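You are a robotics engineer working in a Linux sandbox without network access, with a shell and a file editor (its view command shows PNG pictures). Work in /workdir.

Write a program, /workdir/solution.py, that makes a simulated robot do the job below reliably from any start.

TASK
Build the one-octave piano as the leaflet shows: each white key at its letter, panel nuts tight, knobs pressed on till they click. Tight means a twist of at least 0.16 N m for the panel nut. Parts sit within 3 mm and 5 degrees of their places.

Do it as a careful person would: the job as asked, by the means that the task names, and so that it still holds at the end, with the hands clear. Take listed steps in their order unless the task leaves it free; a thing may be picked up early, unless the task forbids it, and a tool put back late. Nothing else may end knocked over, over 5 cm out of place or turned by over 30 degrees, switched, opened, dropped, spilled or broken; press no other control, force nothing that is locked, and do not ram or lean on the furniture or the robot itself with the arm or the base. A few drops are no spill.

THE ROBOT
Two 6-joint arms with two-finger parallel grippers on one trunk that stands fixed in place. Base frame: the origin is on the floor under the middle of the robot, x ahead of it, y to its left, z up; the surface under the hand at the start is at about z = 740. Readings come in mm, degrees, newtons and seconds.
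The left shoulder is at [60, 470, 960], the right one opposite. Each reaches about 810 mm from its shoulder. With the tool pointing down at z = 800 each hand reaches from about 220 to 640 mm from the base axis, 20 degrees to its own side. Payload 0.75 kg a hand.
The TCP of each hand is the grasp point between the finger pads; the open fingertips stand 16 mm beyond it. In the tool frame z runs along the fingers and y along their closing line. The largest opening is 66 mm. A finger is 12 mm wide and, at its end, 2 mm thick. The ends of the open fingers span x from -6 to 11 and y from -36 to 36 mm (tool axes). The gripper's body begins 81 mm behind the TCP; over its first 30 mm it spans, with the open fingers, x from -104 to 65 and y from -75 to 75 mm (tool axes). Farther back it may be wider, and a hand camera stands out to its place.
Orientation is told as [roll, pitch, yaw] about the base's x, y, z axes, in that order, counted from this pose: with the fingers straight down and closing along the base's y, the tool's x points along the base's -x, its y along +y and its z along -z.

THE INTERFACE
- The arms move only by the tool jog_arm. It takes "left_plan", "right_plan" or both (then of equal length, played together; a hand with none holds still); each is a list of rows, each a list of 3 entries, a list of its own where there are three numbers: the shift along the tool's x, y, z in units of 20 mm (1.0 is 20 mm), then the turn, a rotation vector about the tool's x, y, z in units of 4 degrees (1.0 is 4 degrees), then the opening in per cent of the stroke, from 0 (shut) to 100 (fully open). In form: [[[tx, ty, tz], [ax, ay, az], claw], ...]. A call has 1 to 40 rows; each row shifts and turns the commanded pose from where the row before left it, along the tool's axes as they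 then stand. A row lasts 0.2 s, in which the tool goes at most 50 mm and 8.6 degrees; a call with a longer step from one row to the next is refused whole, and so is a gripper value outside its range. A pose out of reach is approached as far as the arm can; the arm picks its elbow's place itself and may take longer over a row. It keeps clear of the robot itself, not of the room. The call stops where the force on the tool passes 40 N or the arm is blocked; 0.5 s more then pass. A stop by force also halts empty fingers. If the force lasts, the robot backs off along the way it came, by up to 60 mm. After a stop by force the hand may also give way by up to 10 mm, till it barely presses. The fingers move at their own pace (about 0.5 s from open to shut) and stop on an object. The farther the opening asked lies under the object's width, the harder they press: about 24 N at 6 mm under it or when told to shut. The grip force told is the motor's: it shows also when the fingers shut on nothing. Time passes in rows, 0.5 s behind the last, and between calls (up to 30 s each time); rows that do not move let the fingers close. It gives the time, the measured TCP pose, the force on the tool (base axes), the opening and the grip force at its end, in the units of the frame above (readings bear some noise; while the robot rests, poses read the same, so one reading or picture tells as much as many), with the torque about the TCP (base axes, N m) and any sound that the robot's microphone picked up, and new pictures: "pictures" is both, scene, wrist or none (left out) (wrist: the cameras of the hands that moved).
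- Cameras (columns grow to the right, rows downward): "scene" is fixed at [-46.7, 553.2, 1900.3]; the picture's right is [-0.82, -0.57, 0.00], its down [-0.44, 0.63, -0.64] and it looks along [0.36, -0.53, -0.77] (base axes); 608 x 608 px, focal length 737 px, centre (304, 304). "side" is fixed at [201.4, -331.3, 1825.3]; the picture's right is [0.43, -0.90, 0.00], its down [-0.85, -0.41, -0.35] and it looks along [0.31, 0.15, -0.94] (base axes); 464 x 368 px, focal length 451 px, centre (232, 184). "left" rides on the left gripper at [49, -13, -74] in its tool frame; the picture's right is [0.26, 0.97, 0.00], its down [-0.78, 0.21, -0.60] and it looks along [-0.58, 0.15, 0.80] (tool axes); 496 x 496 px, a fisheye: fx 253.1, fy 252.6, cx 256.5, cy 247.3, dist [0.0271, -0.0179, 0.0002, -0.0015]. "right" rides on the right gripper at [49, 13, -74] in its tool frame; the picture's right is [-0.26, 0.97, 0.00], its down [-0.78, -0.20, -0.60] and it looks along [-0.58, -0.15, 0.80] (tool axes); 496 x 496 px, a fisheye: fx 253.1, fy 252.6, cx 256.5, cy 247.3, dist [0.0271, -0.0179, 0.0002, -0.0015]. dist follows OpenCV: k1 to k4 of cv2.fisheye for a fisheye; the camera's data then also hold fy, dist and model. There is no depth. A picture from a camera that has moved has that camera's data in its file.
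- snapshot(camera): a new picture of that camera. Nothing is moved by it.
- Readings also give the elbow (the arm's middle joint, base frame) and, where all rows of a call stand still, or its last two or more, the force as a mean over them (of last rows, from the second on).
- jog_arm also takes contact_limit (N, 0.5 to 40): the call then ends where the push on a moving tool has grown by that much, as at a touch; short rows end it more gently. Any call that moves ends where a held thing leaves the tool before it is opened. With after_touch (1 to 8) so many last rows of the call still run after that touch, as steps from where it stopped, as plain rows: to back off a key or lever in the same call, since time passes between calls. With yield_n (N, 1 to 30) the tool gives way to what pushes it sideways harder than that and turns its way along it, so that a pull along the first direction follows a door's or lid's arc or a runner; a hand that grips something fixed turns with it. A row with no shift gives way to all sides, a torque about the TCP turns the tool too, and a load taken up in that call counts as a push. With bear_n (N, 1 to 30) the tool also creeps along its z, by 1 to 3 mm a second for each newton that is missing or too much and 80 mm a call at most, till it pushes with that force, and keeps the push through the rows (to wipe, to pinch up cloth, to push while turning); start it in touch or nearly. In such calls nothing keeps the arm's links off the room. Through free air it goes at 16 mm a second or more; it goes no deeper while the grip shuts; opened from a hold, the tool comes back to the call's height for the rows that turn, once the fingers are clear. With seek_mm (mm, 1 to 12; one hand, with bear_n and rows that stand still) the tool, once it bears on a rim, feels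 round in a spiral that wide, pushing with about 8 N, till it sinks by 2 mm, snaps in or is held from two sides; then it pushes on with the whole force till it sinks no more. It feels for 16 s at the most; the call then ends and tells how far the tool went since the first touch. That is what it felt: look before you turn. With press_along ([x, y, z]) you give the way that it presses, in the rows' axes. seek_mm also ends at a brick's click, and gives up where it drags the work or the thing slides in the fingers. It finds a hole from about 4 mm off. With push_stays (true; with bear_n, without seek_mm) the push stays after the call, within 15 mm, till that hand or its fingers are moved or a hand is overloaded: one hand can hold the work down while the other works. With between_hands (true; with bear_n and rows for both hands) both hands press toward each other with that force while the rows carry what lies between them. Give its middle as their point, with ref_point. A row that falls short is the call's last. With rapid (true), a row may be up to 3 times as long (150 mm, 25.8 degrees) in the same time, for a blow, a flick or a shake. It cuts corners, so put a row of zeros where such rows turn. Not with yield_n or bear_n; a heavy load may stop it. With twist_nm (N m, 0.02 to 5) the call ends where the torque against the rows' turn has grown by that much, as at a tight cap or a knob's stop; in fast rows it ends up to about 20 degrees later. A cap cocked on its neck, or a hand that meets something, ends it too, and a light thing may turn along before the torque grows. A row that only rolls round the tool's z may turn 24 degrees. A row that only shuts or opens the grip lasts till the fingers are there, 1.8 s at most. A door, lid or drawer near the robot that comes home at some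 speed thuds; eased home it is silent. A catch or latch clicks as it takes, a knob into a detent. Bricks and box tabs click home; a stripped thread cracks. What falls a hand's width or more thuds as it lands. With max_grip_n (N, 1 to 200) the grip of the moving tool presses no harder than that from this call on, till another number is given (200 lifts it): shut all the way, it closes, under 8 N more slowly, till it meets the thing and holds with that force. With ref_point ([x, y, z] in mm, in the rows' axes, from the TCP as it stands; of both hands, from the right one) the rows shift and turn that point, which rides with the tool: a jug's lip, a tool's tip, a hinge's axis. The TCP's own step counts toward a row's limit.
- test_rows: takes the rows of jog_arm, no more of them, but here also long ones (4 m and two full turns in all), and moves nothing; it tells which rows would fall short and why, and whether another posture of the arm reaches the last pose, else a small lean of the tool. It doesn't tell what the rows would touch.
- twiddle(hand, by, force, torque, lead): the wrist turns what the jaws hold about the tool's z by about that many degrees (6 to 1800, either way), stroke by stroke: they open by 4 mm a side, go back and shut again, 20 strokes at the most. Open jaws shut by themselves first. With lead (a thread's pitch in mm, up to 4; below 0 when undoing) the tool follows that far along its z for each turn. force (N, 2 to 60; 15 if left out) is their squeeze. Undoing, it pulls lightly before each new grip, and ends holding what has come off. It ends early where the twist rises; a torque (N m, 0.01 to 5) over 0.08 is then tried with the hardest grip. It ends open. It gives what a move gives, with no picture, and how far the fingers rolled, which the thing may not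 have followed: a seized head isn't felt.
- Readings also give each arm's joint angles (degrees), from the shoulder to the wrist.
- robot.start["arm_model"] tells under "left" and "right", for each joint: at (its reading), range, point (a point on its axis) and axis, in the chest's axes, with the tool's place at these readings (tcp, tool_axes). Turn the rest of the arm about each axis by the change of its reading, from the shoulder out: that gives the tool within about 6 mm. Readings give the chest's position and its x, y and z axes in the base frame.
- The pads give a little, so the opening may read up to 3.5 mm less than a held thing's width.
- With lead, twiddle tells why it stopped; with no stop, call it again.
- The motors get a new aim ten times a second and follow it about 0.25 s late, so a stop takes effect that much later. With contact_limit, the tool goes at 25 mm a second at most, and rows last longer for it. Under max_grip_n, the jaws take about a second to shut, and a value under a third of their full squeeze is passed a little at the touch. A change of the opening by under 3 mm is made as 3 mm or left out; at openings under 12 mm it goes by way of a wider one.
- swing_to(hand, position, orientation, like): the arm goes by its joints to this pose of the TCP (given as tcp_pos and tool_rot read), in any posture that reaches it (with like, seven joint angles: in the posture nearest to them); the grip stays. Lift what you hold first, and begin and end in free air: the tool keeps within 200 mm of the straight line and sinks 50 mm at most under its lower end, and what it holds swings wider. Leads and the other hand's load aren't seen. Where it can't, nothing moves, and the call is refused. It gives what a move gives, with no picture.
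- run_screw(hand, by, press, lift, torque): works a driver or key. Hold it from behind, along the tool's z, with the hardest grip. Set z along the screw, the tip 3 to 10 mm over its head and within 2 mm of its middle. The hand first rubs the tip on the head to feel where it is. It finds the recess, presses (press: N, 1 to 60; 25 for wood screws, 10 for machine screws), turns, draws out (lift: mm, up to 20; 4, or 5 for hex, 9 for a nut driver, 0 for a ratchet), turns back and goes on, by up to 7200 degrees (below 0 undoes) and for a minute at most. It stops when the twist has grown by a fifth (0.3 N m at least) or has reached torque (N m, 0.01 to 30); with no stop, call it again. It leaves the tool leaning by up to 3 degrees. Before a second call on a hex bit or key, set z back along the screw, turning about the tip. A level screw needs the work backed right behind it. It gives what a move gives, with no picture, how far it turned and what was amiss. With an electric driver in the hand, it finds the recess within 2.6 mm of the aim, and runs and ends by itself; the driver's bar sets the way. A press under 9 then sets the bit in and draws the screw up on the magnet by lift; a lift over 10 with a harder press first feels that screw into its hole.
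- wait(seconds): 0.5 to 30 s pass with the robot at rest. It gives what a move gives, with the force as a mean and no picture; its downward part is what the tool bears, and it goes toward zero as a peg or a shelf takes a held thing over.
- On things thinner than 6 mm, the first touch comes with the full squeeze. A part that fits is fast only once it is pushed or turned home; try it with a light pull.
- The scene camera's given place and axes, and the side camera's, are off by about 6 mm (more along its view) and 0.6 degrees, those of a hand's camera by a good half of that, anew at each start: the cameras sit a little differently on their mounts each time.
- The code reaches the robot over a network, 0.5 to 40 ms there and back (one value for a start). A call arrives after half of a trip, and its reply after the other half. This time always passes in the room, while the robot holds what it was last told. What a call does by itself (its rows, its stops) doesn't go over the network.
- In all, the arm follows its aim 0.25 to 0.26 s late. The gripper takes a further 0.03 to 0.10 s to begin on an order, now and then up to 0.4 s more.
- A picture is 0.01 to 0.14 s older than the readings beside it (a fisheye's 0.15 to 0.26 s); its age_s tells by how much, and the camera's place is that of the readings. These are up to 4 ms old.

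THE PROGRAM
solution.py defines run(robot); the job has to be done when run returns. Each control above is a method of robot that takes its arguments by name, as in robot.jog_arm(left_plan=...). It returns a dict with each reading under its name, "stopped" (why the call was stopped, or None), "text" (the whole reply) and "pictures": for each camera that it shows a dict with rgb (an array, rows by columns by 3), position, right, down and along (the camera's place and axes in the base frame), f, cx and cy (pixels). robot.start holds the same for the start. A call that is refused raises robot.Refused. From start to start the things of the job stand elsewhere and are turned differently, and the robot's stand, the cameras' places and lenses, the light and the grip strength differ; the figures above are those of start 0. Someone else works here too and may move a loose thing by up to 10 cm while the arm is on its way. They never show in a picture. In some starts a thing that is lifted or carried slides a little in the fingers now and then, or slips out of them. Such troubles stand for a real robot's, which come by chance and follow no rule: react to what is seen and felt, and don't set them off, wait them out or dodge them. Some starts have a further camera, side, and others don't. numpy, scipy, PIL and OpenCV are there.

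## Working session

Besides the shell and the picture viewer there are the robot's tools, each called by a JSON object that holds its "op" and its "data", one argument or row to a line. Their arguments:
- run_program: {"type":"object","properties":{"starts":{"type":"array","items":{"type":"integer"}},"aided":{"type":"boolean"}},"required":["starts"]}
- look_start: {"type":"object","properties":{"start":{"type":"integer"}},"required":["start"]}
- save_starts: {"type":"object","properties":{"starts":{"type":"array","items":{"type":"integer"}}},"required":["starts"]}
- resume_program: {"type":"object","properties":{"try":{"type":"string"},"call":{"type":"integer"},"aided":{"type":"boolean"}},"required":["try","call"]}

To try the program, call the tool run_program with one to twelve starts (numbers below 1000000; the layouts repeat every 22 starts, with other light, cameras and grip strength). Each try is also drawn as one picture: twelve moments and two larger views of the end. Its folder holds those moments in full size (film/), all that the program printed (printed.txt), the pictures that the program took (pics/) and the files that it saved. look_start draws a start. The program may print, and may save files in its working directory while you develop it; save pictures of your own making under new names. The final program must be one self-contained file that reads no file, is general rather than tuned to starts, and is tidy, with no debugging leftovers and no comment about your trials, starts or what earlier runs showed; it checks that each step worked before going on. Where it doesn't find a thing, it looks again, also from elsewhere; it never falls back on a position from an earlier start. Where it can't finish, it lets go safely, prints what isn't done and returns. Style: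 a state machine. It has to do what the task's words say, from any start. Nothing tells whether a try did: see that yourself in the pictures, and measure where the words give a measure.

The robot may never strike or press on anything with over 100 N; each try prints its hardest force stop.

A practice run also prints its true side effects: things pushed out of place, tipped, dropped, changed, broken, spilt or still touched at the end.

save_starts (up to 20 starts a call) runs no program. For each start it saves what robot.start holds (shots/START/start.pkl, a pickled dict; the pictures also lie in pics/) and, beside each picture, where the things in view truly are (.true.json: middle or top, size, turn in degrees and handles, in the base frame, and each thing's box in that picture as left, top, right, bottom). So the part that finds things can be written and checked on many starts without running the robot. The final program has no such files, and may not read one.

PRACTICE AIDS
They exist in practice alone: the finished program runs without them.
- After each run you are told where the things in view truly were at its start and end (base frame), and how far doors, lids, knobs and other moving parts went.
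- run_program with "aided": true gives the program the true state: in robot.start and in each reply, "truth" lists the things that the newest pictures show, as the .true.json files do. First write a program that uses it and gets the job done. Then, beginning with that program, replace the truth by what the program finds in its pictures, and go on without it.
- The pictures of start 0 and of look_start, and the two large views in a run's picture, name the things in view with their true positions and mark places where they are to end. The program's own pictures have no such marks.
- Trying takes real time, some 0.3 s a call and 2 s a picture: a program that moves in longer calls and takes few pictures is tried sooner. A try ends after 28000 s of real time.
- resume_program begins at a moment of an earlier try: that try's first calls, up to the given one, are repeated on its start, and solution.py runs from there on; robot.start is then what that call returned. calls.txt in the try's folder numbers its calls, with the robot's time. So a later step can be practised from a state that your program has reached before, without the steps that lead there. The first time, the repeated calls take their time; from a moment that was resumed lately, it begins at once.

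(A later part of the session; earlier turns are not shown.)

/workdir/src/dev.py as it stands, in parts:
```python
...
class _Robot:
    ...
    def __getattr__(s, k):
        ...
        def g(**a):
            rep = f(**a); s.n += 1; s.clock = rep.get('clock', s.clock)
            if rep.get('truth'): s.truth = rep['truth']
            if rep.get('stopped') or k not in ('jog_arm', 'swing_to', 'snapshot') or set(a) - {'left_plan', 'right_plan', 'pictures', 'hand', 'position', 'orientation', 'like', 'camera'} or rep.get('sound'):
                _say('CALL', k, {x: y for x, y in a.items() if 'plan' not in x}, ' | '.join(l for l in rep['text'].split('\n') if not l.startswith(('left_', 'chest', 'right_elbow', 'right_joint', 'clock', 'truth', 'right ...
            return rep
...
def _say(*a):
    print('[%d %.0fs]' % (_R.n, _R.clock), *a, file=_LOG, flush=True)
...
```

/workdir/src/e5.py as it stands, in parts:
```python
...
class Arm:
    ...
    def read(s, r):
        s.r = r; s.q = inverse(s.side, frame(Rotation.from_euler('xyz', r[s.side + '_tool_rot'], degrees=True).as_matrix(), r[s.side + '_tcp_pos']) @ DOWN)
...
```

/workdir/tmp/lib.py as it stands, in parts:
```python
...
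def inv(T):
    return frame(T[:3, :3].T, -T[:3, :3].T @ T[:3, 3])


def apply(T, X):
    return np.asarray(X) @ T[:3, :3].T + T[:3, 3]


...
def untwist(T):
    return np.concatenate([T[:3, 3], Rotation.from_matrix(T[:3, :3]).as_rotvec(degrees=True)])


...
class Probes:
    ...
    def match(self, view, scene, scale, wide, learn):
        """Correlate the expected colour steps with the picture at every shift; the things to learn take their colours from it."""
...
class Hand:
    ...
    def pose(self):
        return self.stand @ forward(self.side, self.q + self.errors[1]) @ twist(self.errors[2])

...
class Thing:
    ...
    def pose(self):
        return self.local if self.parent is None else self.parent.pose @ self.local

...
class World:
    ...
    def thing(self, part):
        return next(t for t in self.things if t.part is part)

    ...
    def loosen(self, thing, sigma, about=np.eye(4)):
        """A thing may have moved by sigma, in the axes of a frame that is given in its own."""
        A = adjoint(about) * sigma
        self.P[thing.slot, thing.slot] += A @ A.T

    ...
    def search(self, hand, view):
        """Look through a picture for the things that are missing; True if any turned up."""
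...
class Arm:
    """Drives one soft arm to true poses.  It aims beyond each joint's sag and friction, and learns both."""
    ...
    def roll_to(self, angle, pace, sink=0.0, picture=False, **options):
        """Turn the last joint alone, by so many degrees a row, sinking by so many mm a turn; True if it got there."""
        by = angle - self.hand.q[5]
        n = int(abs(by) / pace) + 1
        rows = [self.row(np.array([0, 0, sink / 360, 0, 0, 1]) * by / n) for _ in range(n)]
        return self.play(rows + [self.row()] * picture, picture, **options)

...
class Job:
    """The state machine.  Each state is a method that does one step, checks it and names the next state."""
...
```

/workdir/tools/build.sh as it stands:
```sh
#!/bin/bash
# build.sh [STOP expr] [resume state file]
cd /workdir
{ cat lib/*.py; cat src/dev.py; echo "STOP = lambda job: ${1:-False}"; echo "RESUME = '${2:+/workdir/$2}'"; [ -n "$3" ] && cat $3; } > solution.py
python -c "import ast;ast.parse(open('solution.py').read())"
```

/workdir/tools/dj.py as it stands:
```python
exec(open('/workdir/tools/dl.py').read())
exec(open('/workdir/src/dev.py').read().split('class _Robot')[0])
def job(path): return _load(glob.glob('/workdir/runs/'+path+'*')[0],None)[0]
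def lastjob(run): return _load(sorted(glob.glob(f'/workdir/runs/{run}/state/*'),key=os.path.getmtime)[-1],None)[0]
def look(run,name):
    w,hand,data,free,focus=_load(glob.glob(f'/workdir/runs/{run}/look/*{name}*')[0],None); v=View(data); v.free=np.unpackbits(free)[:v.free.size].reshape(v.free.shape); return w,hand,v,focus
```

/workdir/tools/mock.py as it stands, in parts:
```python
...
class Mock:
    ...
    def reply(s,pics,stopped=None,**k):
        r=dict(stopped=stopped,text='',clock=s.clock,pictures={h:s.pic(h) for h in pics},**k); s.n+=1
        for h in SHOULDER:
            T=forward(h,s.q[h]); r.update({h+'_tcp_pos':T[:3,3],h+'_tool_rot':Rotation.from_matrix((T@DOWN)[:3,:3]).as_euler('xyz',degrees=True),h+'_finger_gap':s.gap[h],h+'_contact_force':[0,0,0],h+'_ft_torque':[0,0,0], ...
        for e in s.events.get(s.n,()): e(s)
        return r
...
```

```bash
cd /workdir; cat > tmp/q.py <<'E'
exec(open('/workdir/tools/dj.py').read())
import glob,re
for d in sorted(glob.glob('/workdir/runs/029_start*')):
    L=open(d+'/log.txt').read().split('\n'); looks=[]; free=[]; ev=[]
    for l in L:
        m=re.match(r'\[(\d+) \d+s\] +(.*)',l)
        if not m: continue
        t=m[2]
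        if t.startswith('look'): looks.append(t.split()[1])
        if t.startswith('CALL') and 'twist_nm' in t:
            tq=eval(re.search(r'ft_torque: (\[.*?\])',t)[1])[2]; g=float(re.search(r'grip_force: ([\d.]+)',t)[1]); gap=float(re.search(r'gap: ([\d.]+)',t)[1])
            if 'stopped' not in t: free.append(tq)
        if t.startswith('twists'): ev.append((len(looks),eval(t[7:])[2:],g,gap))
    for k,tw,g,gap in ev:
        try:
            w0,h0,v,f=look(d.split('/')[-1],looks[k-1]); w0.look(h0,v,f); w1,h1,v,f=look(d.split('/')[-1],looks[k]); w1.loosen(w1.case,(3,3,0,0,0,2)); w1.look(h1,v,f)
        except IndexError: continue
        s=f.part.seat; D=untwist(inv(w0.case.pose@s)@w1.case.pose@s)
        print(d[-2:],f.part.name[0],'grip',g,gap,'case moved',D[[0,1,5]].round(1),tw)
    if free: print('     free',np.mean(free).round(3),np.std(free).round(3),len(free))
E
python tmp/q.py
```

```text
22 l grip 26.8 20.7 case moved [-0.4 -0.7  0.1] [0.2, 0.27, 0.23, 0.21, 0.09]
22 r grip 27.2 20.7 case moved [0.3 0.9 0.2] [0.14, 0.23, 0.25, 0.27]
     free 0.032 0.03 17
23 l grip 24.7 20.7 case moved [-0.6 -0.4 -0. ] [0.17, 0.22, 0.18, 0.21, 0.19]
23 r grip 24.7 20.7 case moved [0.1 0.1 0.1] [0.15, 0.26, 0.18, 0.23, 0.29]
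     free 0.025 0.019 17
24 l grip 33.1 20.7 case moved [ 0.1  0.1 -0.2] [0.19, 0.28, 0.34]
24 r grip 33.0 20.7 case moved [-0.8  0.1  0.1] [0.15, 0.19, 0.21, 0.21, 0.23]
     free 0.032 0.022 16
26 l grip 33.2 20.9 case moved [-0.4 -0.7  0.1] [0.18, 0.2, 0.24, 0.29]
26 r grip 33.0 20.9 case moved [-0.5 -0.6 -0.4] [0.21, 0.33, 0.37]
     free 0.041 0.031 17
27 l grip 28.9 20.7 case moved [-0.4  0.4 -0.1] [0.2, 0.04, 0.1, 0.04, 0.03]
27 l grip 28.3 20.7 case moved [-0.5 -0.4  0.1] [0.15, 0.17, -0.04, 0.04, 0.03]
27 l grip 29.2 20.7 case moved [ 0.3  0.8 -0.1] [0.15, 0.17, 0.22, 0.21, 0.21]
27 r grip 29.0 20.7 case moved [0.1 0.7 0.1] [0.13, 0.18, 0.23, 0.25, 0.26]
     free 0.041 0.028 17
29 l grip 32.5 20.7 case moved [-0.1 -0.9  0. ] [0.21, 0.28, 0.29]
     free 0.023 0.022 38
31 l grip 32.8 21.0 case moved [ 0.1 -0.8  0. ] [0.17, 0.24, 0.25]
31 r grip 32.7 20.6 case moved [ 0.1  0.1 -0.1] [0.2, 0.22, 0.22, 0.22, 0.29]
     free 0.035 0.034 17
32 l grip 27.9 21.3 case moved [ 0.1 -0.4 -0.1] [0.23, 0.17, 0.12, 0.08, -0.02]
32 l grip 28.4 21.0 case moved [-0.3  0.4  0.3] [0.04, 0.16, 0.14, 0.12, 0.17]
32 l grip 28.3 20.6 case moved [-0.   0.4  0.4] [0.09, 0.11, 0.14, 0.16, 0.14]
32 l grip 28.0 20.6 case moved [0.1 0.4 0. ] [-0.06, 0.05, -0.05, -0.06, 0.04]
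32 r grip 27.8 21.0 case moved [ 0.8  0.4 -0.3] [0.15, 0.26, 0.32]
     free 0.032 0.027 17
37 l grip 21.1 20.9 case moved [ 0.1 -0.1 -0.3] [0.14, 0.22, 0.21, 0.2, 0.02]
37 r grip 20.5 20.9 case moved [ 0.7  0.2 -0.3] [0.19, 0.26, 0.26]
     free 0.028 0.038 17
39 l grip 26.6 20.9 case moved [-0.1 -0.2 -0. ] [0.19, 0.16, 0.19, 0.05, 0.11]
39 l grip 26.7 20.9 case moved [-0.3  0.4  0.2] [0.15, 0.11, 0.08, 0.11, 0.03]
     free 0.022 0.026 8
```

```bash
cd /workdir; ls runs/029_start39/state | grep -E '^06[89]'; sed -n '690,693p' runs/029_start39/calls.txt | cut -c1-150; cat > tmp/x.py <<'E'
def _st(arm,tag,job):
    r=arm.reply; T=inv(job.world.case.pose@job.thing.part.seat)@arm.pose
    _say(tag,'q',arm.hand.q.round(2),'tip',apply(T,(0,0,16)).round(1),'F',r['right_contact_force'],r['right_ft_torque'],arm.gap,r['right_grip_force'],re.findall('heard.*',r['text']))
def _tighten(self):
    arm=self.arm; _st(arm,'X0',self); tw=[0,0]
    for i in range(8):
        arm.roll_to(arm.hand.q[5] + 2.5, 1, picture=i in(0,3,7)); tw.append(arm.torque); _st(arm,'X',self)
        if i in (0,3,7): cv2.imwrite(f't{i}.png',np.asarray(arm.reply['pictures']['right']['rgb'])[:,:,::-1])
    return 0
_roll=Arm.roll_to
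def _r(self,*a,**k):
    if 'twist_nm' in k: _st(self,'Xpre',_J)
    return _roll(self,*a,**k)
Arm.roll_to=_r
Job.tighten=_tighten
E
sed -i "s/or rep.get('sound'):/or 'heard' in rep['text']:/" src/dev.py; tools/build.sh "_R.n>700" runs/029_start39/state/0691_SCREW.pkl tmp/x.py
```

```text
0683_SCREW.pkl
0691_SCREW.pkl
690 1470.8 s jog_arm
691 1472.7 s jog_arm
692 1475.9 s jog_arm
693 1477.4 s jog_arm
```

{"op": "resume_program", "data": {
  "try": "029_start39",
  "call": 691,
  "aided": true
}}

```text
start 39: the program ran to its end; ended at 1504 s after 16 calls; force stops 0; side effects: none; picture: runs/030_start39/film.png
truly, at the start (base frame, mm): piano case middle [610.0, -117.0, 773.0], turned 86.0 degrees; contact board middle [455.0, -136.0, 745.0], turned 99.0 degrees; white piano key middle [585.0, -368.0, 752.0], turned -83.0 degrees; white piano key middle [429.0, 43.0, 752.0], turned -90.0 degrees; white piano key middle [587.0, 165.0, 752.0], turned -65.0 degrees; white piano key middle [590.0, -311.0, 752.0], turned 91.0 degrees; white piano key middle [411.0, -375.0, 752.0], turned -100.0 degrees; white piano key middle [677.0, 274.0, 752.0], turned -115.0 degrees; white piano key middle [415.0, -304.0, 752.0], turned -99.0 degrees; wide piano key middle [624.0, 44.0, 752.0], turned -85.0 degrees; black piano key middle [633.0, 92.0, 752.0], turned -85.0 degrees; black piano key middle [438.0, 94.0, 752.0], turned -93.0 degrees; black piano key middle [598.0, -421.0, 752.0], turned -106.0 degrees; black piano key middle [445.0, 184.0, 752.0], turned -99.0 degrees; black piano key middle [535.0, -543.0, 752.0], turned 18.0 degrees; top panel middle [349.0, -130.0, 758.0], turned -90.0 degrees
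truly, at the end (base frame, mm): piano case middle [500.0, -176.0, 773.0], turned 90.0 degrees; contact board middle [533.0, -175.0, 755.0], turned 90.0 degrees; white piano key middle [511.0, -258.0, 772.0], turned 91.0 degrees; white piano key middle [512.0, -234.0, 772.0], turned 91.0 degrees; white piano key middle [512.0, -211.0, 772.0], turned 91.0 degrees; white piano key middle [511.0, -188.0, 772.0], turned 91.0 degrees; white piano key middle [511.0, -164.0, 772.0], turned 91.0 degrees; white piano key middle [511.0, -140.0, 772.0], turned 91.0 degrees; white piano key middle [511.0, -117.0, 772.0], turned 90.0 degrees; wide piano key middle [511.0, -93.0, 772.0], turned 91.0 degrees; black piano key middle [490.0, -125.0, 772.0], turned 91.0 degrees; black piano key middle [491.0, -152.0, 772.0], turned 91.0 degrees; black piano key middle [491.0, -220.0, 772.0], turned 91.0 degrees; black piano key middle [491.0, -179.0, 772.0], turned 91.0 degrees; black piano key middle [492.0, -249.0, 772.0], turned 91.0 degrees; top panel middle [446.0, -177.0, 790.0], turned 91.0 degrees
```

```bash
cd /workdir; grep -E 'X|CALL|nut \[' runs/030_start39/log.txt | cut -c1-200 | sed -e 's/  */ /g'; python - <<'E'
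import cv2,numpy as np
cv2.imwrite('/workdir/tmp/a.png',np.hstack([cv2.resize(cv2.imread(f'/workdir/runs/030_start39/t{i}.png')[170:370,150:370],None,fx=2.2,fy=2.2,interpolation=cv2.INTER_CUBIC) for i in (0,3,7)]))
E
```

```text
[692 1476s] nut [-0.04 0.05 1.5 ] miss [-0.7 -0.79 -0.8 ]
[696 1482s] Xpre q [ 25.19 27.75 99.62 1.08 51.77 -130.47] tip [-0.4 -1.2 6.2] F [-3.2, -1.6, 2.9] [0.06, 0.05, -0.01] 20.9 26.9 []
[697 1491s] CALL jog_arm {'pictures': 'none', 'twist_nm': 0.14} right_ft_torque: [0.05, -0.08, -0.08] | right_finger_gap: 20.9 | right_grip_force: 26.9 | right joints allow a turn about the tool's z o
[697 1491s] X0 q [ 25.58 27.94 99.55 0.93 51.99 118.91] tip [1.8 0.7 5.1] F [0.2, 0.5, 0.7] [0.05, -0.08, -0.08] 20.9 26.9 []
[698 1493s] X q [ 25.62 27.89 99.63 0.86 51.86 119.59] tip [1.9 0.7 5.1] F [0.4, -0.2, -0.5] [0.02, 0.01, 0.17] 20.9 27.2 []
[699 1494s] X q [ 25.62 27.92 99.55 0.9 51.97 121.26] tip [2. 0.7 5.2] F [-1.1, -0.9, -3.3] [-0.03, -0.15, 0.28] 20.9 26.7 []
[700 1495s] X q [ 25.68 27.89 99.59 0.87 51.93 123.94] tip [2.3 0.9 5.3] F [2.6, 1.6, -0.1] [-0.11, 0.05, 0.28] 20.9 26.8 []
[701 1496s] X q [ 25.69 27.89 99.58 0.93 51.84 126.82] tip [2.7 0.6 5.3] F [2.2, 0.7, -1.2] [-0.14, 0.01, 0.2] 21.1 26.2 []
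[702 1497s] X q [ 25.76 27.95 99.5 0.89 51.83 129.52] tip [3.3 0.4 5.2] F [2.6, 1.6, -1.9] [0.02, 0.2, 0.16] 21.1 27.0 []
[703 1498s] X q [ 25.77 27.89 99.63 0.93 51.5 133.1 ] tip [3.6 0.1 5.1] F [4.2, 2.1, -1.0] [-0.01, 0.15, 0.03] 20.7 26.9 []
[704 1500s] X q [ 25.83 27.94 99.54 0.89 51.66 135.29] tip [3.9 0.3 5.1] F [0.3, 0.2, -3.8] [0.16, -0.18, 0.1] 20.5 27.5 []
[705 1501s] X q [ 25.94 27.89 99.56 0.84 51.66 137.83] tip [4.5 0.5 5.4] F [-0.1, 1.4, -3.4] [0.07, -0.21, 0.08] 20.3 27.2 []
```

View /workdir/tmp/a.png

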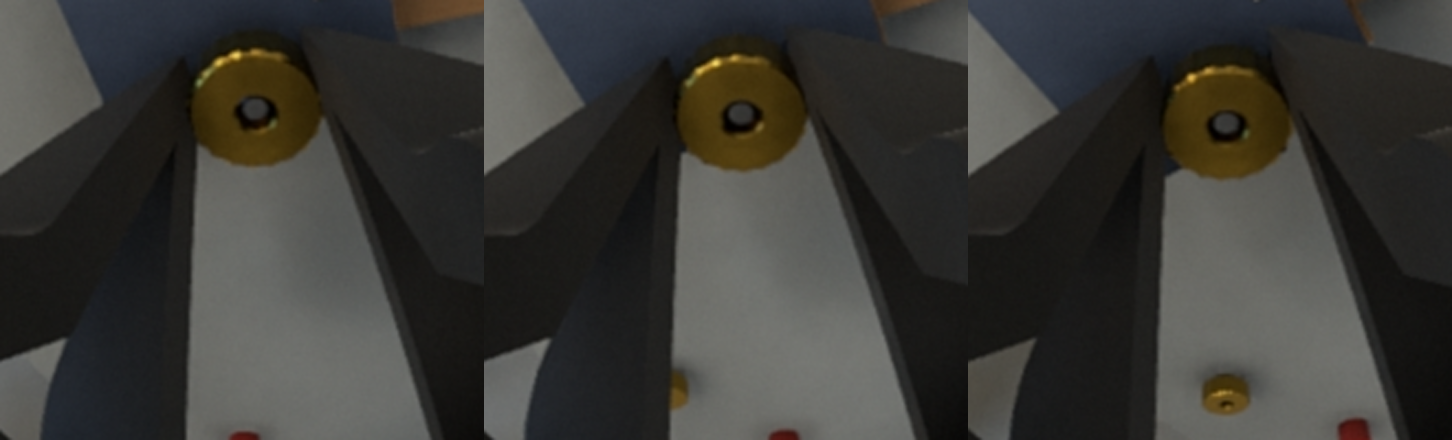

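```bash
cd /workdir; ls; wc -l lib/*.py; cat lib/70_job.py
```

```text
lib
old
pics
runs
shots
solution.py
src
start0
tmp
tools
    90 lib/00_head.py
   139 lib/10_shapes.py
   130 lib/15_kit.py
   309 lib/20_vision.py
    34 lib/30_arm_model.py
   394 lib/40_world.py
   169 lib/50_arm.py
   331 lib/60_plan.py
   453 lib/70_job.py
  2049 total
# ---------------------------------------------------------------- the job

State = enum.Enum('State', 'SURVEY CHOOSE FIND CLEAR PULL PICK SET_DOWN FIT SCREW PRESS CHECK RECOVER FINISH')
PARK = dict(left=shift(300, 400, 950) @ DOWN, right=shift(330, -400, 950) @ DOWN)
VIEWPOINTS = dict(right=((380, -170), (490, -200), (540, -340), (560, -480), (370, -480), (290, -340), (280, -150)),
                  left=((380, 70), (490, 110), (590, 210), (450, 250), (310, 230), (280, 60)))
ANCHORS = dict(right=(((550, -160), 10), ((550, -160), 50), ((450, -170), 0), ((560, -260), 30), ((500, -100), -30), ((380, -170), 0)),
               left=(((440, 20), -50), ((440, 20), -90), ((520, 100), -80), ((350, -20), -25), ((440, 20), -20), ((350, -20), -70)))
FINGERTIPS = TIP + [(-25, 0, 0), (25, 0, 0)]
NUDGED = np.array([0.7, 0.7, 0, 0, 0, 0.3])
HEAD_SWING = 0.9
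SIDESTEPS = ((0, 0), (0, 0), (-0.6, 0.2), (0.6, 0.2), (0, -0.6), (0, 0.8), (-1.1, 0), (1.1, 0))
STROKE, THREAD_PITCH, THREAD_LENGTH, TIGHT = 130.0, 1.0, 6.5, 0.2


class Job:
    """The state machine.  Each state is a method that does one step, checks it and names the next state."""

    def __init__(self, robot):
        self.world = World({side: inverse(side, Arm.reading(robot.start, side)) for side in SHOULDER})
        self.arms = {side: Arm(robot, self.world, side) for side in SHOULDER}
        self.planner = Planner(self.world)
        self.todo, self.fast, self.state = list(LEAFLET), set(), State.SURVEY
        self.arm = self.thing = self.leg = self.tug = self.seat = None
        self.count = Counter()

    def step(self):
        try:
            self.state = getattr(self, self.state.name.lower())()
        except Trouble as trouble:
            print(f'{self.todo[0].name if self.todo else "end"}: {trouble}')
            self.trace('TROUBLE', trouble)
            self.state = State.RECOVER

    # ---- helpers

    @property
    def held(self):
        return self.thing if self.thing is not None and self.arm is not None and self.thing.parent is self.arm.hand else None

    def spent(self, what, limit):
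        """Count one more attempt for the present part; True if that is one too many."""
        self.count[what] += 1
        return self.count[what] > limit

    def use(self, side):
        """Take this arm into use, with the other one out of its way."""
        if self.arm is not None and self.arm.side != side:
            self.travel(PARK[self.arm.side])
        self.arm = self.arms[side]
        return self.arm

    def travel(self, goal, picture=False):
        arm = self.arm
        way = self.planner.way(arm.side, goal, arm.opening if self.held is None else arm.gap, self.held)
        if not arm.aim_known or arm.rows_sent > 150:
            arm.move(way[0], step=10, free=False)
            arm.regain_aim()
        arm.move(*way, picture=picture)
        if not arm.aim_known:
            arm.regain_aim()
            arm.move(goal, picture=picture)
        if norm(arm.miss(goal)) > 15:
            raise Trouble(f'the {arm.side} hand did not get where it was sent')

    def look(self, focus=None):
        view = self.arm.view()
        view.hide_hand(self.arm.hand.mount, self.arm.gap)
        if self.held:
            self.world.loosen(self.held, 0.1 * SLIDING, inv(self.held.local) @ shift(*TIP))
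        self.world.look(self.arm.hand, view, focus)
        return view, self.arm.hand.camera

    def viewpoint(self, side, place, yaw, height):
        return self.planner.within_reach(side, shift(*place, TABLE_Z + height) @ turn(2, yaw) @ DOWN)

    def look_from(self, side, place, yaw, height, focus=None):
        self.use(side).opening = Arm.FULL_GAP
        self.travel(self.viewpoint(side, place, yaw, height), picture=True)
        return self.look(focus)

    def look_at(self, thing, yaw, height):
        """Look at the place of a thing with the nearer hand."""
        place = (thing.pose[:3, 3] - 0.4 * height * turn(2, yaw)[:3, 0])[:2]
        side = 'right' if thing.parent or norm(place - SHOULDER['right'][:2]) < 640 else 'left'
        self.look_from(side, place, yaw, height, thing if thing.found else None)

    def look_over(self, thing, grip):
        """Look at a thing from above its grip; True if it is as planned."""
        arm, planned, part = self.arm, thing.pose, thing.part
        arm.opening = Arm.FULL_GAP
        self.travel(self.planner.hover(arm.side, planned @ grip.tool, arm.opening), picture=True)
        self.look(thing)
        if thing.parent is None and thing.agreement < 0.4 and not self.spent('doubt', 1):
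            self.world.lose(thing)
        return thing.found and thing.part is part and norm(apply(thing.pose, skin(part.shape)) - apply(planned, skin(part.shape))).max() < 12

    def come_down(self, thing, grip, opening):
        """Put the open fingers round a thing and shut them."""
        arm, goal = self.arm, thing.pose @ grip.tool
        arm.opening, above = opening, arm.rocked(raised(goal, 25), -3)
        arm.move(frame(above[:3, :3], (*above[:2, 3], arm.pose[2, 3] - 4)), above, step=8)
        for tolerance in (1.5, 2.2, 3.0):
            for notches, height in ((-2, 15), (-1, 6), (0, 0)):
                arm.step_to(arm.rocked(raised(goal, height), notches))
            self.trace('down', arm.miss(goal) @ goal[:3, :3])
            if norm(arm.miss(goal, FINGERTIPS)).max() < tolerance:
                return self.shut(grip)
            arm.move(above, step=8, free=False)
        raise Trouble(f'the fingers did not get down round the {thing.part.name}')

    def shut(self, grip):
        self.arm.set_opening(0)
        if not grip.width - 4.5 < self.arm.gap < grip.span + 2.5:
            raise Trouble(f'the fingers shut to {self.arm.gap:.1f} mm')

    def let_go(self, parent, play):
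        """Open the fingers a little and leave the held part where it is."""
        self.world.attach(self.held, parent)
        self.arm.set_opening(self.leg.grip.width + play)
        self.arm.move(raised(self.arm.pose, 14), step=4, free=False)

    def over_seat(self, height):
        """The tool's pose that has the held part at this height over its seat, a white key's head swung clear of its neighbour."""
        thing, part = self.thing, self.thing.part
        swing = turn(2, HEAD_SWING * np.clip((height - 7) / 4, 0, 1) * (part.kind == 'white'))
        pose = self.world.case.pose @ raised(self.seat, height) @ shift(*part.sockets[0]) @ swing @ shift(*-part.sockets[0])
        return self.arm.rocked(pose @ inv(thing.local), min(0, (part.meets.max() - height) / 5), apply(thing.local, part.sockets.mean(0)))

    def socket_offsets(self):
        """How far each socket of the part is from its place, in the case's axes."""
        part = self.thing.part
        return apply(inv(self.world.case.pose @ part.seat) @ self.thing.pose, part.sockets) - part.sockets

    def ease_down(self, start, end):
        """Lower the held part in small steps and look; True if its sockets have come along."""
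        heights = np.linspace(start, end, int((start - end) / 1.6) + 2)[1:]
        for height in heights:
            self.arm.follow([self.over_seat(height)], picture=height == heights[-1], free=False)
            self.trace(height)
        self.look(self.thing)
        self.trace('sockets', self.socket_offsets().ravel())
        return (self.socket_offsets()[:, 2] < np.maximum(self.thing.part.meets - 2, end + 2)).all()

    def on_axis(self, height, sigma):
        """Note that the nut or knob is on its post, at about this height."""
        case = self.world.case
        self.world.put(self.thing, case.pose @ raised(self.thing.part.seat, height), (0.2, 0.2, sigma, 0.3, 0.3, 0), case)

    def coaxial(self, height, roll):
        """The tool's pose that has the fingers' ends on the post's axis, this high over the seat, at this angle of the last joint."""
        tool = self.world.case.pose @ raised(self.thing.part.seat, height + TIP[2]) @ DOWN
        return tool @ turn(2, roll - self.arm.hand.readings_for(tool)[5])

    def tighten(self):
        """Turn on slowly against the twist; give the twist that was read at least twice."""
        arm, twists = self.arm, [0.0, 0.0]
        while len(twists) < 7 and sorted(twists)[-2] < 1.2 * TIGHT:
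            arm.roll_to(arm.hand.q[5] + 2.5, 1)
            twists.append(arm.torque)
        self.trace('twists', twists)
        return sorted(twists)[-2]

    def trace(self, *a):
        pass

    # ---- states

    def survey(self):
        """Learn where each camera sits and how each hand stands, and look over the table with both."""
        world = self.world
        for arm in self.arms.values():
            arm.regain_aim()
        self.arms['left'].move(PARK['left'])
        for side, places in VIEWPOINTS.items():
            arm, views = self.use(side), []
            for place in places[::-1]:
                arm.move(self.viewpoint(side, place, 0, 190), step=30, picture=True)
                views.append(arm.view())
            arm.hand.mount = calibrate_mount(views, inv(forward(side, arm.hand.q)) @ views[-1].told, arm.gap)
            for place, yaw in ANCHORS[side]:
                self.look_from(side, place, yaw, 190)
                if arm.hand.anchored:
                    break
            else:
                return State.FINISH
            shots = [self.look_from(side, p, 0, 190) for p in (*np.add(place, np.outer((0.25, 0.6), np.subtract(places[0], place))), *places)]
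            if side == 'right':
                world.find_wall(shots[4:])
        self.seek([CASE, *LEAFLET], [(-60, 150)])
        return State.CHOOSE

    def seek(self, parts, outlooks):
        """Look for these parts round where they were last seen, then all over the table; True once all are found."""
        def missing():
            return [t for t in map(self.world.thing, parts) if not t.found]

        for thing, outlook in itertools.product([t for t in missing() if t.local is not None], outlooks):
            if not thing.found:
                self.look_at(thing, *outlook)
        sides = sorted(VIEWPOINTS, key=lambda side: side != self.arm.side)
        for outlook, side in itertools.product(outlooks, sides):
            for place in VIEWPOINTS[side]:
                if missing():
                    self.look_from(side, place, *outlook)
        return not missing()

    def find(self):
        """Search for the case or the next part."""
        return State.CHOOSE if self.seek([CASE, self.todo[0]], [(0, 140), (-60, 150), (60, 170)]) else State.FINISH

    def choose(self):
        """Decide what the next part needs: a search, a nearer case or a pick."""
        if not self.todo or self.spent('choice', 25):
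            return State.FINISH
        part, world = self.todo[0], self.world
        self.thing = self.planner.handiest(part)
        if not (world.case.found and self.thing.found):
            return State.FIND
        world.note_fixtures()
        excess = self.planner.stretch(world.case.pose[None], self.todo if part is PANEL else [part])[0] - EASY_REACH
        excess = 0 if self.thing.parent is world.case else excess - 38 * (part is BOARD) + 6 * (part is PANEL)
        self.tug = self.planner.pull(self.todo) if excess > 12 and not self.spent('pull', 8) else None
        if self.tug:
            return State.PULL
        self.leg = self.planner.leg(self.thing)
        return State.PICK if self.leg and excess < (12 if part is PANEL else 45) else State.CLEAR

    def clear(self):
        """Move away what keeps the hands from the next part, or the case from the arm."""
        if not self.spent('clearing', 6):
            clearing = self.planner.clearing(self.thing, self.todo)
            if clearing:
                self.thing, self.leg = clearing
                return State.PICK
            self.tug = None if self.leg else self.planner.make_room(self.thing)
            if self.tug:
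                return State.PULL
        if self.leg:
            return State.PICK
        if self.spent('second look', 3):
            return State.FINISH
        self.look_at(self.thing, 60 * self.count['second look'] - 120, 110)
        return State.CHOOSE

    def pull(self):
        """Slide the case by one of its walls."""
        arm, case = self.use('right'), self.world.case
        grip, opening, poses = self.tug
        planned = case.pose
        if not self.look_over(case, grip):
            return State.CHOOSE
        self.come_down(case, grip, opening)
        start, tip = case.pose, apply(arm.pose, TIP)
        arm.move(*[start @ inv(planned) @ T @ grip.tool for T in poses[:TUG_STEPS]], step=7, free=False)
        arm.follow([frame((start @ inv(planned) @ poses[:TUG_STEPS][-1] @ grip.tool)[:3, :3], arm.pose[:3, 3])], free=False)
        moved = (apply(arm.pose, TIP) - tip) * (1, 1, 0)
        arm.set_opening(opening)
        self.world.put(case, self.planner.slide(start, apply(grip.tool, TIP)[:2], yaw_of(frame(np.outer(moved, (1, 0, 0)))), norm(moved) / 28)[-1],
                       (5, 5, 0.05, 0.02, 0.02, 3))
        arm.move(raised(arm.pose, 20), step=6, free=False)
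        self.look_from('right', case.pose[:2, 3] - (30, 20), 0, 130, case)
        return State.CHOOSE

    def pick(self):
        """Take the part."""
        arm, thing, grip = self.use(self.leg.side), self.thing, self.leg.grip
        if not self.look_over(thing, grip):
            return State.CHOOSE
        if self.leg.spot is None and not thing.recognised and not self.spent('reading', 3):
            self.look_from(arm.side, apply(thing.pose, (0, -30, 0))[:2], 40 * self.count['reading'] - 80, 80, thing)
            return State.CHOOSE
        self.come_down(thing, grip, self.leg.opening)
        askew = grip.span != grip.width
        seen = untwist(inv(arm.pose @ shift(*TIP)) @ thing.pose @ grip.tool @ shift(*TIP)) * (1, 0, 1, 0, 1, 0)
        self.world.put(thing, arm.pose @ shift(*TIP) @ twist(seen) @ shift(*-TIP) @ inv(grip.held), np.zeros(6), arm.hand)
        self.world.loosen(thing, GRIPPED * (5 if askew else 1), grip.held @ shift(*TIP))
        arm.move(raised(arm.pose, 10), step=4, free=False)
        return State.FIT if self.leg.spot is None else State.SET_DOWN

    def set_down(self):
        """Lay the held part on a free spot of the table."""
        arm, thing, spot = self.arm, self.thing, self.leg.spot
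        self.travel(raised(spot, 32) @ inv(thing.local), picture=True)
        self.look(thing)
        for notches, height in ((-2.5, 20), (-1.5, 11), (-0.5, 4), (0, -0.5)):
            arm.step_to(arm.rocked(raised(spot, height) @ inv(thing.local), notches), free=height > 0)
        if thing.pose[2, 3] > TABLE_Z + 6:
            raise Trouble('it did not get down to the table')
        self.let_go(None, 9)
        self.world.put(thing, on_table(*thing.pose[:2, 3], yaw_of(thing.pose)), (1.5, 1.5, 0.05, 0.02, 0.02, 1.5))
        return State.CHOOSE

    def fit(self):
        """Line the held part up over its pins by sight and lower it onto them."""
        arm, thing, world = self.arm, self.thing, self.world
        part, meet = thing.part, thing.part.meets.max()
        seat = self.seat = self.planner.fitting(thing, self.leg.grip)[0]
        self.travel(self.over_seat(meet + 18), picture=True)
        planned = world.case.pose
        self.look(thing)
        arm.clicks = 0
        for sidestep in SIDESTEPS:
            if not world.case.found or norm(untwist(inv(planned) @ world.case.pose)) > 12:
                raise Trouble('the case is not where it was')
            if tilt_of(inv(self.leg.grip.held) @ inv(thing.local)) > (6 if thing.shape.round else 12):
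                raise Trouble('it has slid in the fingers')
            self.seat = shift(*sidestep) @ seat
            for height in (12, 7, 2, -2):
                arm.step_to(self.over_seat(meet + height), picture=height == 7, free=height > 0)
                self.trace(meet + height)
                if height == 7:
                    self.look(thing)
            world.loosen(world.case, NUDGED)
            if self.ease_down(meet - 2, meet - 5):
                if thing.shape.round:
                    return State.SCREW if part.kind == 'nut' else State.PRESS
                if self.ease_down(meet - 5, min(self.planner.fitting(thing, self.leg.grip)[1], meet - 6)):
                    self.let_go(world.case, RELEASE)
                    world.put(thing, world.case.pose @ part.seat, (0.6, 0.6, 0.6, 0.4, 0.6, 0.5), world.case)
                    return State.CHECK
            arm.move(self.over_seat(meet + 17), step=4, picture=True, free=False)
            world.loosen(world.case, NUDGED)
            self.look(thing)
        raise Trouble('it does not go onto its pins')

    def screw(self):
        """Run the nut down its stud by one stroke of the wrist, and tighten it when the twist rises."""
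        arm, nut = self.arm, self.thing
        if self.spent('stroke', 30):
            return State.FINISH
        if not self.held:
            arm.roll_to(-STROKE, 22, picture=True)
            self.look(nut)
            goal = self.coaxial(self.socket_offsets()[0, 2] + 4, -STROKE)
            self.trace('nut', self.socket_offsets()[0], 'miss', arm.miss(goal, (0, 0, 16)) @ goal[:3, :3])
            if norm(self.socket_offsets()[0, :2]) > 3:
                raise Trouble('it is not on its stud')
            if norm(arm.miss(goal, (0, 0, 16))) > 1.3:
                for notches, height in ((-2, 9), (-1, 5), (0, 0)):
                    arm.step_to(arm.rocked(raised(goal, height), notches), free=height > 0)
                self.trace('   centred', arm.miss(goal, (0, 0, 16)) @ goal[:3, :3])
            self.shut(self.leg.grip)
        height, start = self.socket_offsets()[0, 2], arm.hand.q[5]
        self.on_axis(height, 0.6)
        if height > THREAD_LENGTH - 1.2:
            arm.push(arm.pose, 7)
        if not arm.roll_to(STROKE, 8, THREAD_PITCH, twist_nm=0.14) and arm.gap > self.leg.grip.width - 4.5:
            if self.tighten() > TIGHT or (height < 1.5 and self.spent('tightening', 2)):
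                self.fast.add(nut.part)
        self.on_axis(max(0, height - THREAD_PITCH * (arm.hand.q[5] - start) / 360), 0.6)
        self.world.loosen(self.world.case, NUDGED)
        arm.push(arm.pose, 0)
        arm.set_opening(self.leg.grip.width + 10)
        return State.CHECK if nut.part in self.fast else State.SCREW

    def press(self):
        """Push the knob down its shaft till it clicks: as it is held, or else with the fingertips on its top."""
        arm, knob = self.arm, self.thing
        height = self.socket_offsets()[0, 2]
        if not self.held:
            arm.opening = 0
            top = self.coaxial(height + knob.shape.hi[2], arm.hand.q[5]) @ shift(-TIP[0])
            self.travel(arm.rocked(raised(top, 22), -3))
            for notches, above in ((-2, 13), (-1, 5), (0, 0)):
                arm.step_to(arm.rocked(raised(top, above), notches), free=above > 0)
        home = raised(arm.pose, -height)
        for force in range(6, 37, 3):
            if arm.clicks or arm.thrust > 34 or not arm.push(home, force):
                break
            self.trace('push', force, arm.reply['right_contact_force'], arm.miss(home))
        if arm.clicks:
            self.fast.add(knob.part)
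        arm.push(arm.pose, 0)
        if self.held:
            self.let_go(self.world.case, 9)
        self.on_axis(0, 1.5)
        return State.CHECK

    def check(self):
        """See from above that the part is in its seat; go on with it if it is not, or not fast."""
        arm, thing, world = self.arm, self.thing, self.world
        part, hand = thing.part, arm.pose
        arm.move(raised(hand, 14), step=7, free=False)
        arm.opening = Arm.FULL_GAP
        if self.count['view']:
            self.look_at(thing, 50 * self.count['view'] - 100, 130)
        else:
            arm.move(self.planner.hover(arm.side, frame(hand[:3, :3], (thing.pose @ self.leg.grip.held)[:3, 3]), arm.opening), picture=True)
            world.loosen(world.case, NUDGED)
            self.look(thing)
        off, slack = self.socket_offsets(), 4.8 if part.kind == 'black' else 2.8
        self.trace('seated', untwist(inv(part.seat) @ thing.local), '%.2f/%d' % (thing.agreement, thing.edges))
        if thing.agreement < 0.2:
            if not self.spent('view', 3):
                return State.CHECK
            world.lose(thing)
            return State.CHOOSE
        if thing.shape.round and norm(off[0, :2]) < 3 and off[0, 2] < part.meets[0] - 2:
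            if part.kind == 'nut' and (part not in self.fast or off[0, 2] > 2):
                self.fast.discard(part)
                grip = self.planner.turning_grip(thing)
                if self.look_over(thing, grip):
                    self.come_down(thing, grip, grip.width + 10)
                    world.attach(thing, arm.hand)
                    return State.SCREW
                return State.FINISH if self.spent('nut look', 5) else State.CHECK
            if part not in self.fast:
                return State.FINISH if self.spent('press', 3) else State.PRESS
        elif norm(off).max() > slack or tilt_of(thing.local) > 1.6 * slack:
            return State.CHOOSE
        elif part.kind == 'black':
            world.put(thing, world.case.pose @ part.seat, (0.4, 0.4, 0.2, 0.2, 0.3, 0.3), world.case)
        self.todo.pop(0)
        self.count.clear()
        return State.CHOOSE

    def recover(self):
        """Get the hand free and see what has become of the part."""
        arm, thing, world = self.arm, self.thing, self.world
        if self.spent('recovery', 8):
            return State.FINISH
        world.loosen(world.case, 3 * NUDGED)
        if self.held and arm.gap < self.leg.grip.width - 4.5:
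            world.lose(thing)
        if not self.held:
            arm.set_opening(max(arm.opening, arm.gap + 5))
        arm.move(raised(arm.pose, 25), step=5, picture=True, free=False)
        self.look(self.held)
        if self.held:
            self.leg = self.planner.aside(thing, [(0, *self.leg[:3])]) or self.leg._replace(spot=None)
            return State.FINISH if self.leg.spot is None else State.SET_DOWN
        return State.CHECK if thing is not None and thing.parent is world.case else State.CHOOSE

    def finish(self):
        """Let go of what is still held, and take the hands away."""
        try:
            if self.held and self.leg.spot is not None:
                self.set_down()
            elif self.held:
                self.let_go(self.world.case, RELEASE)
            for side in sorted(PARK, key=lambda side: side != self.arm.side):
                self.use(side)
                self.travel(PARK[side])
        except Trouble as trouble:
            print(trouble)
        print('Not done: ' + ', '.join(part.name for part in self.todo) if self.todo else 'The piano is built.')


def run(robot):
    job = Job(robot)
    while job.state:
        job.step()
```

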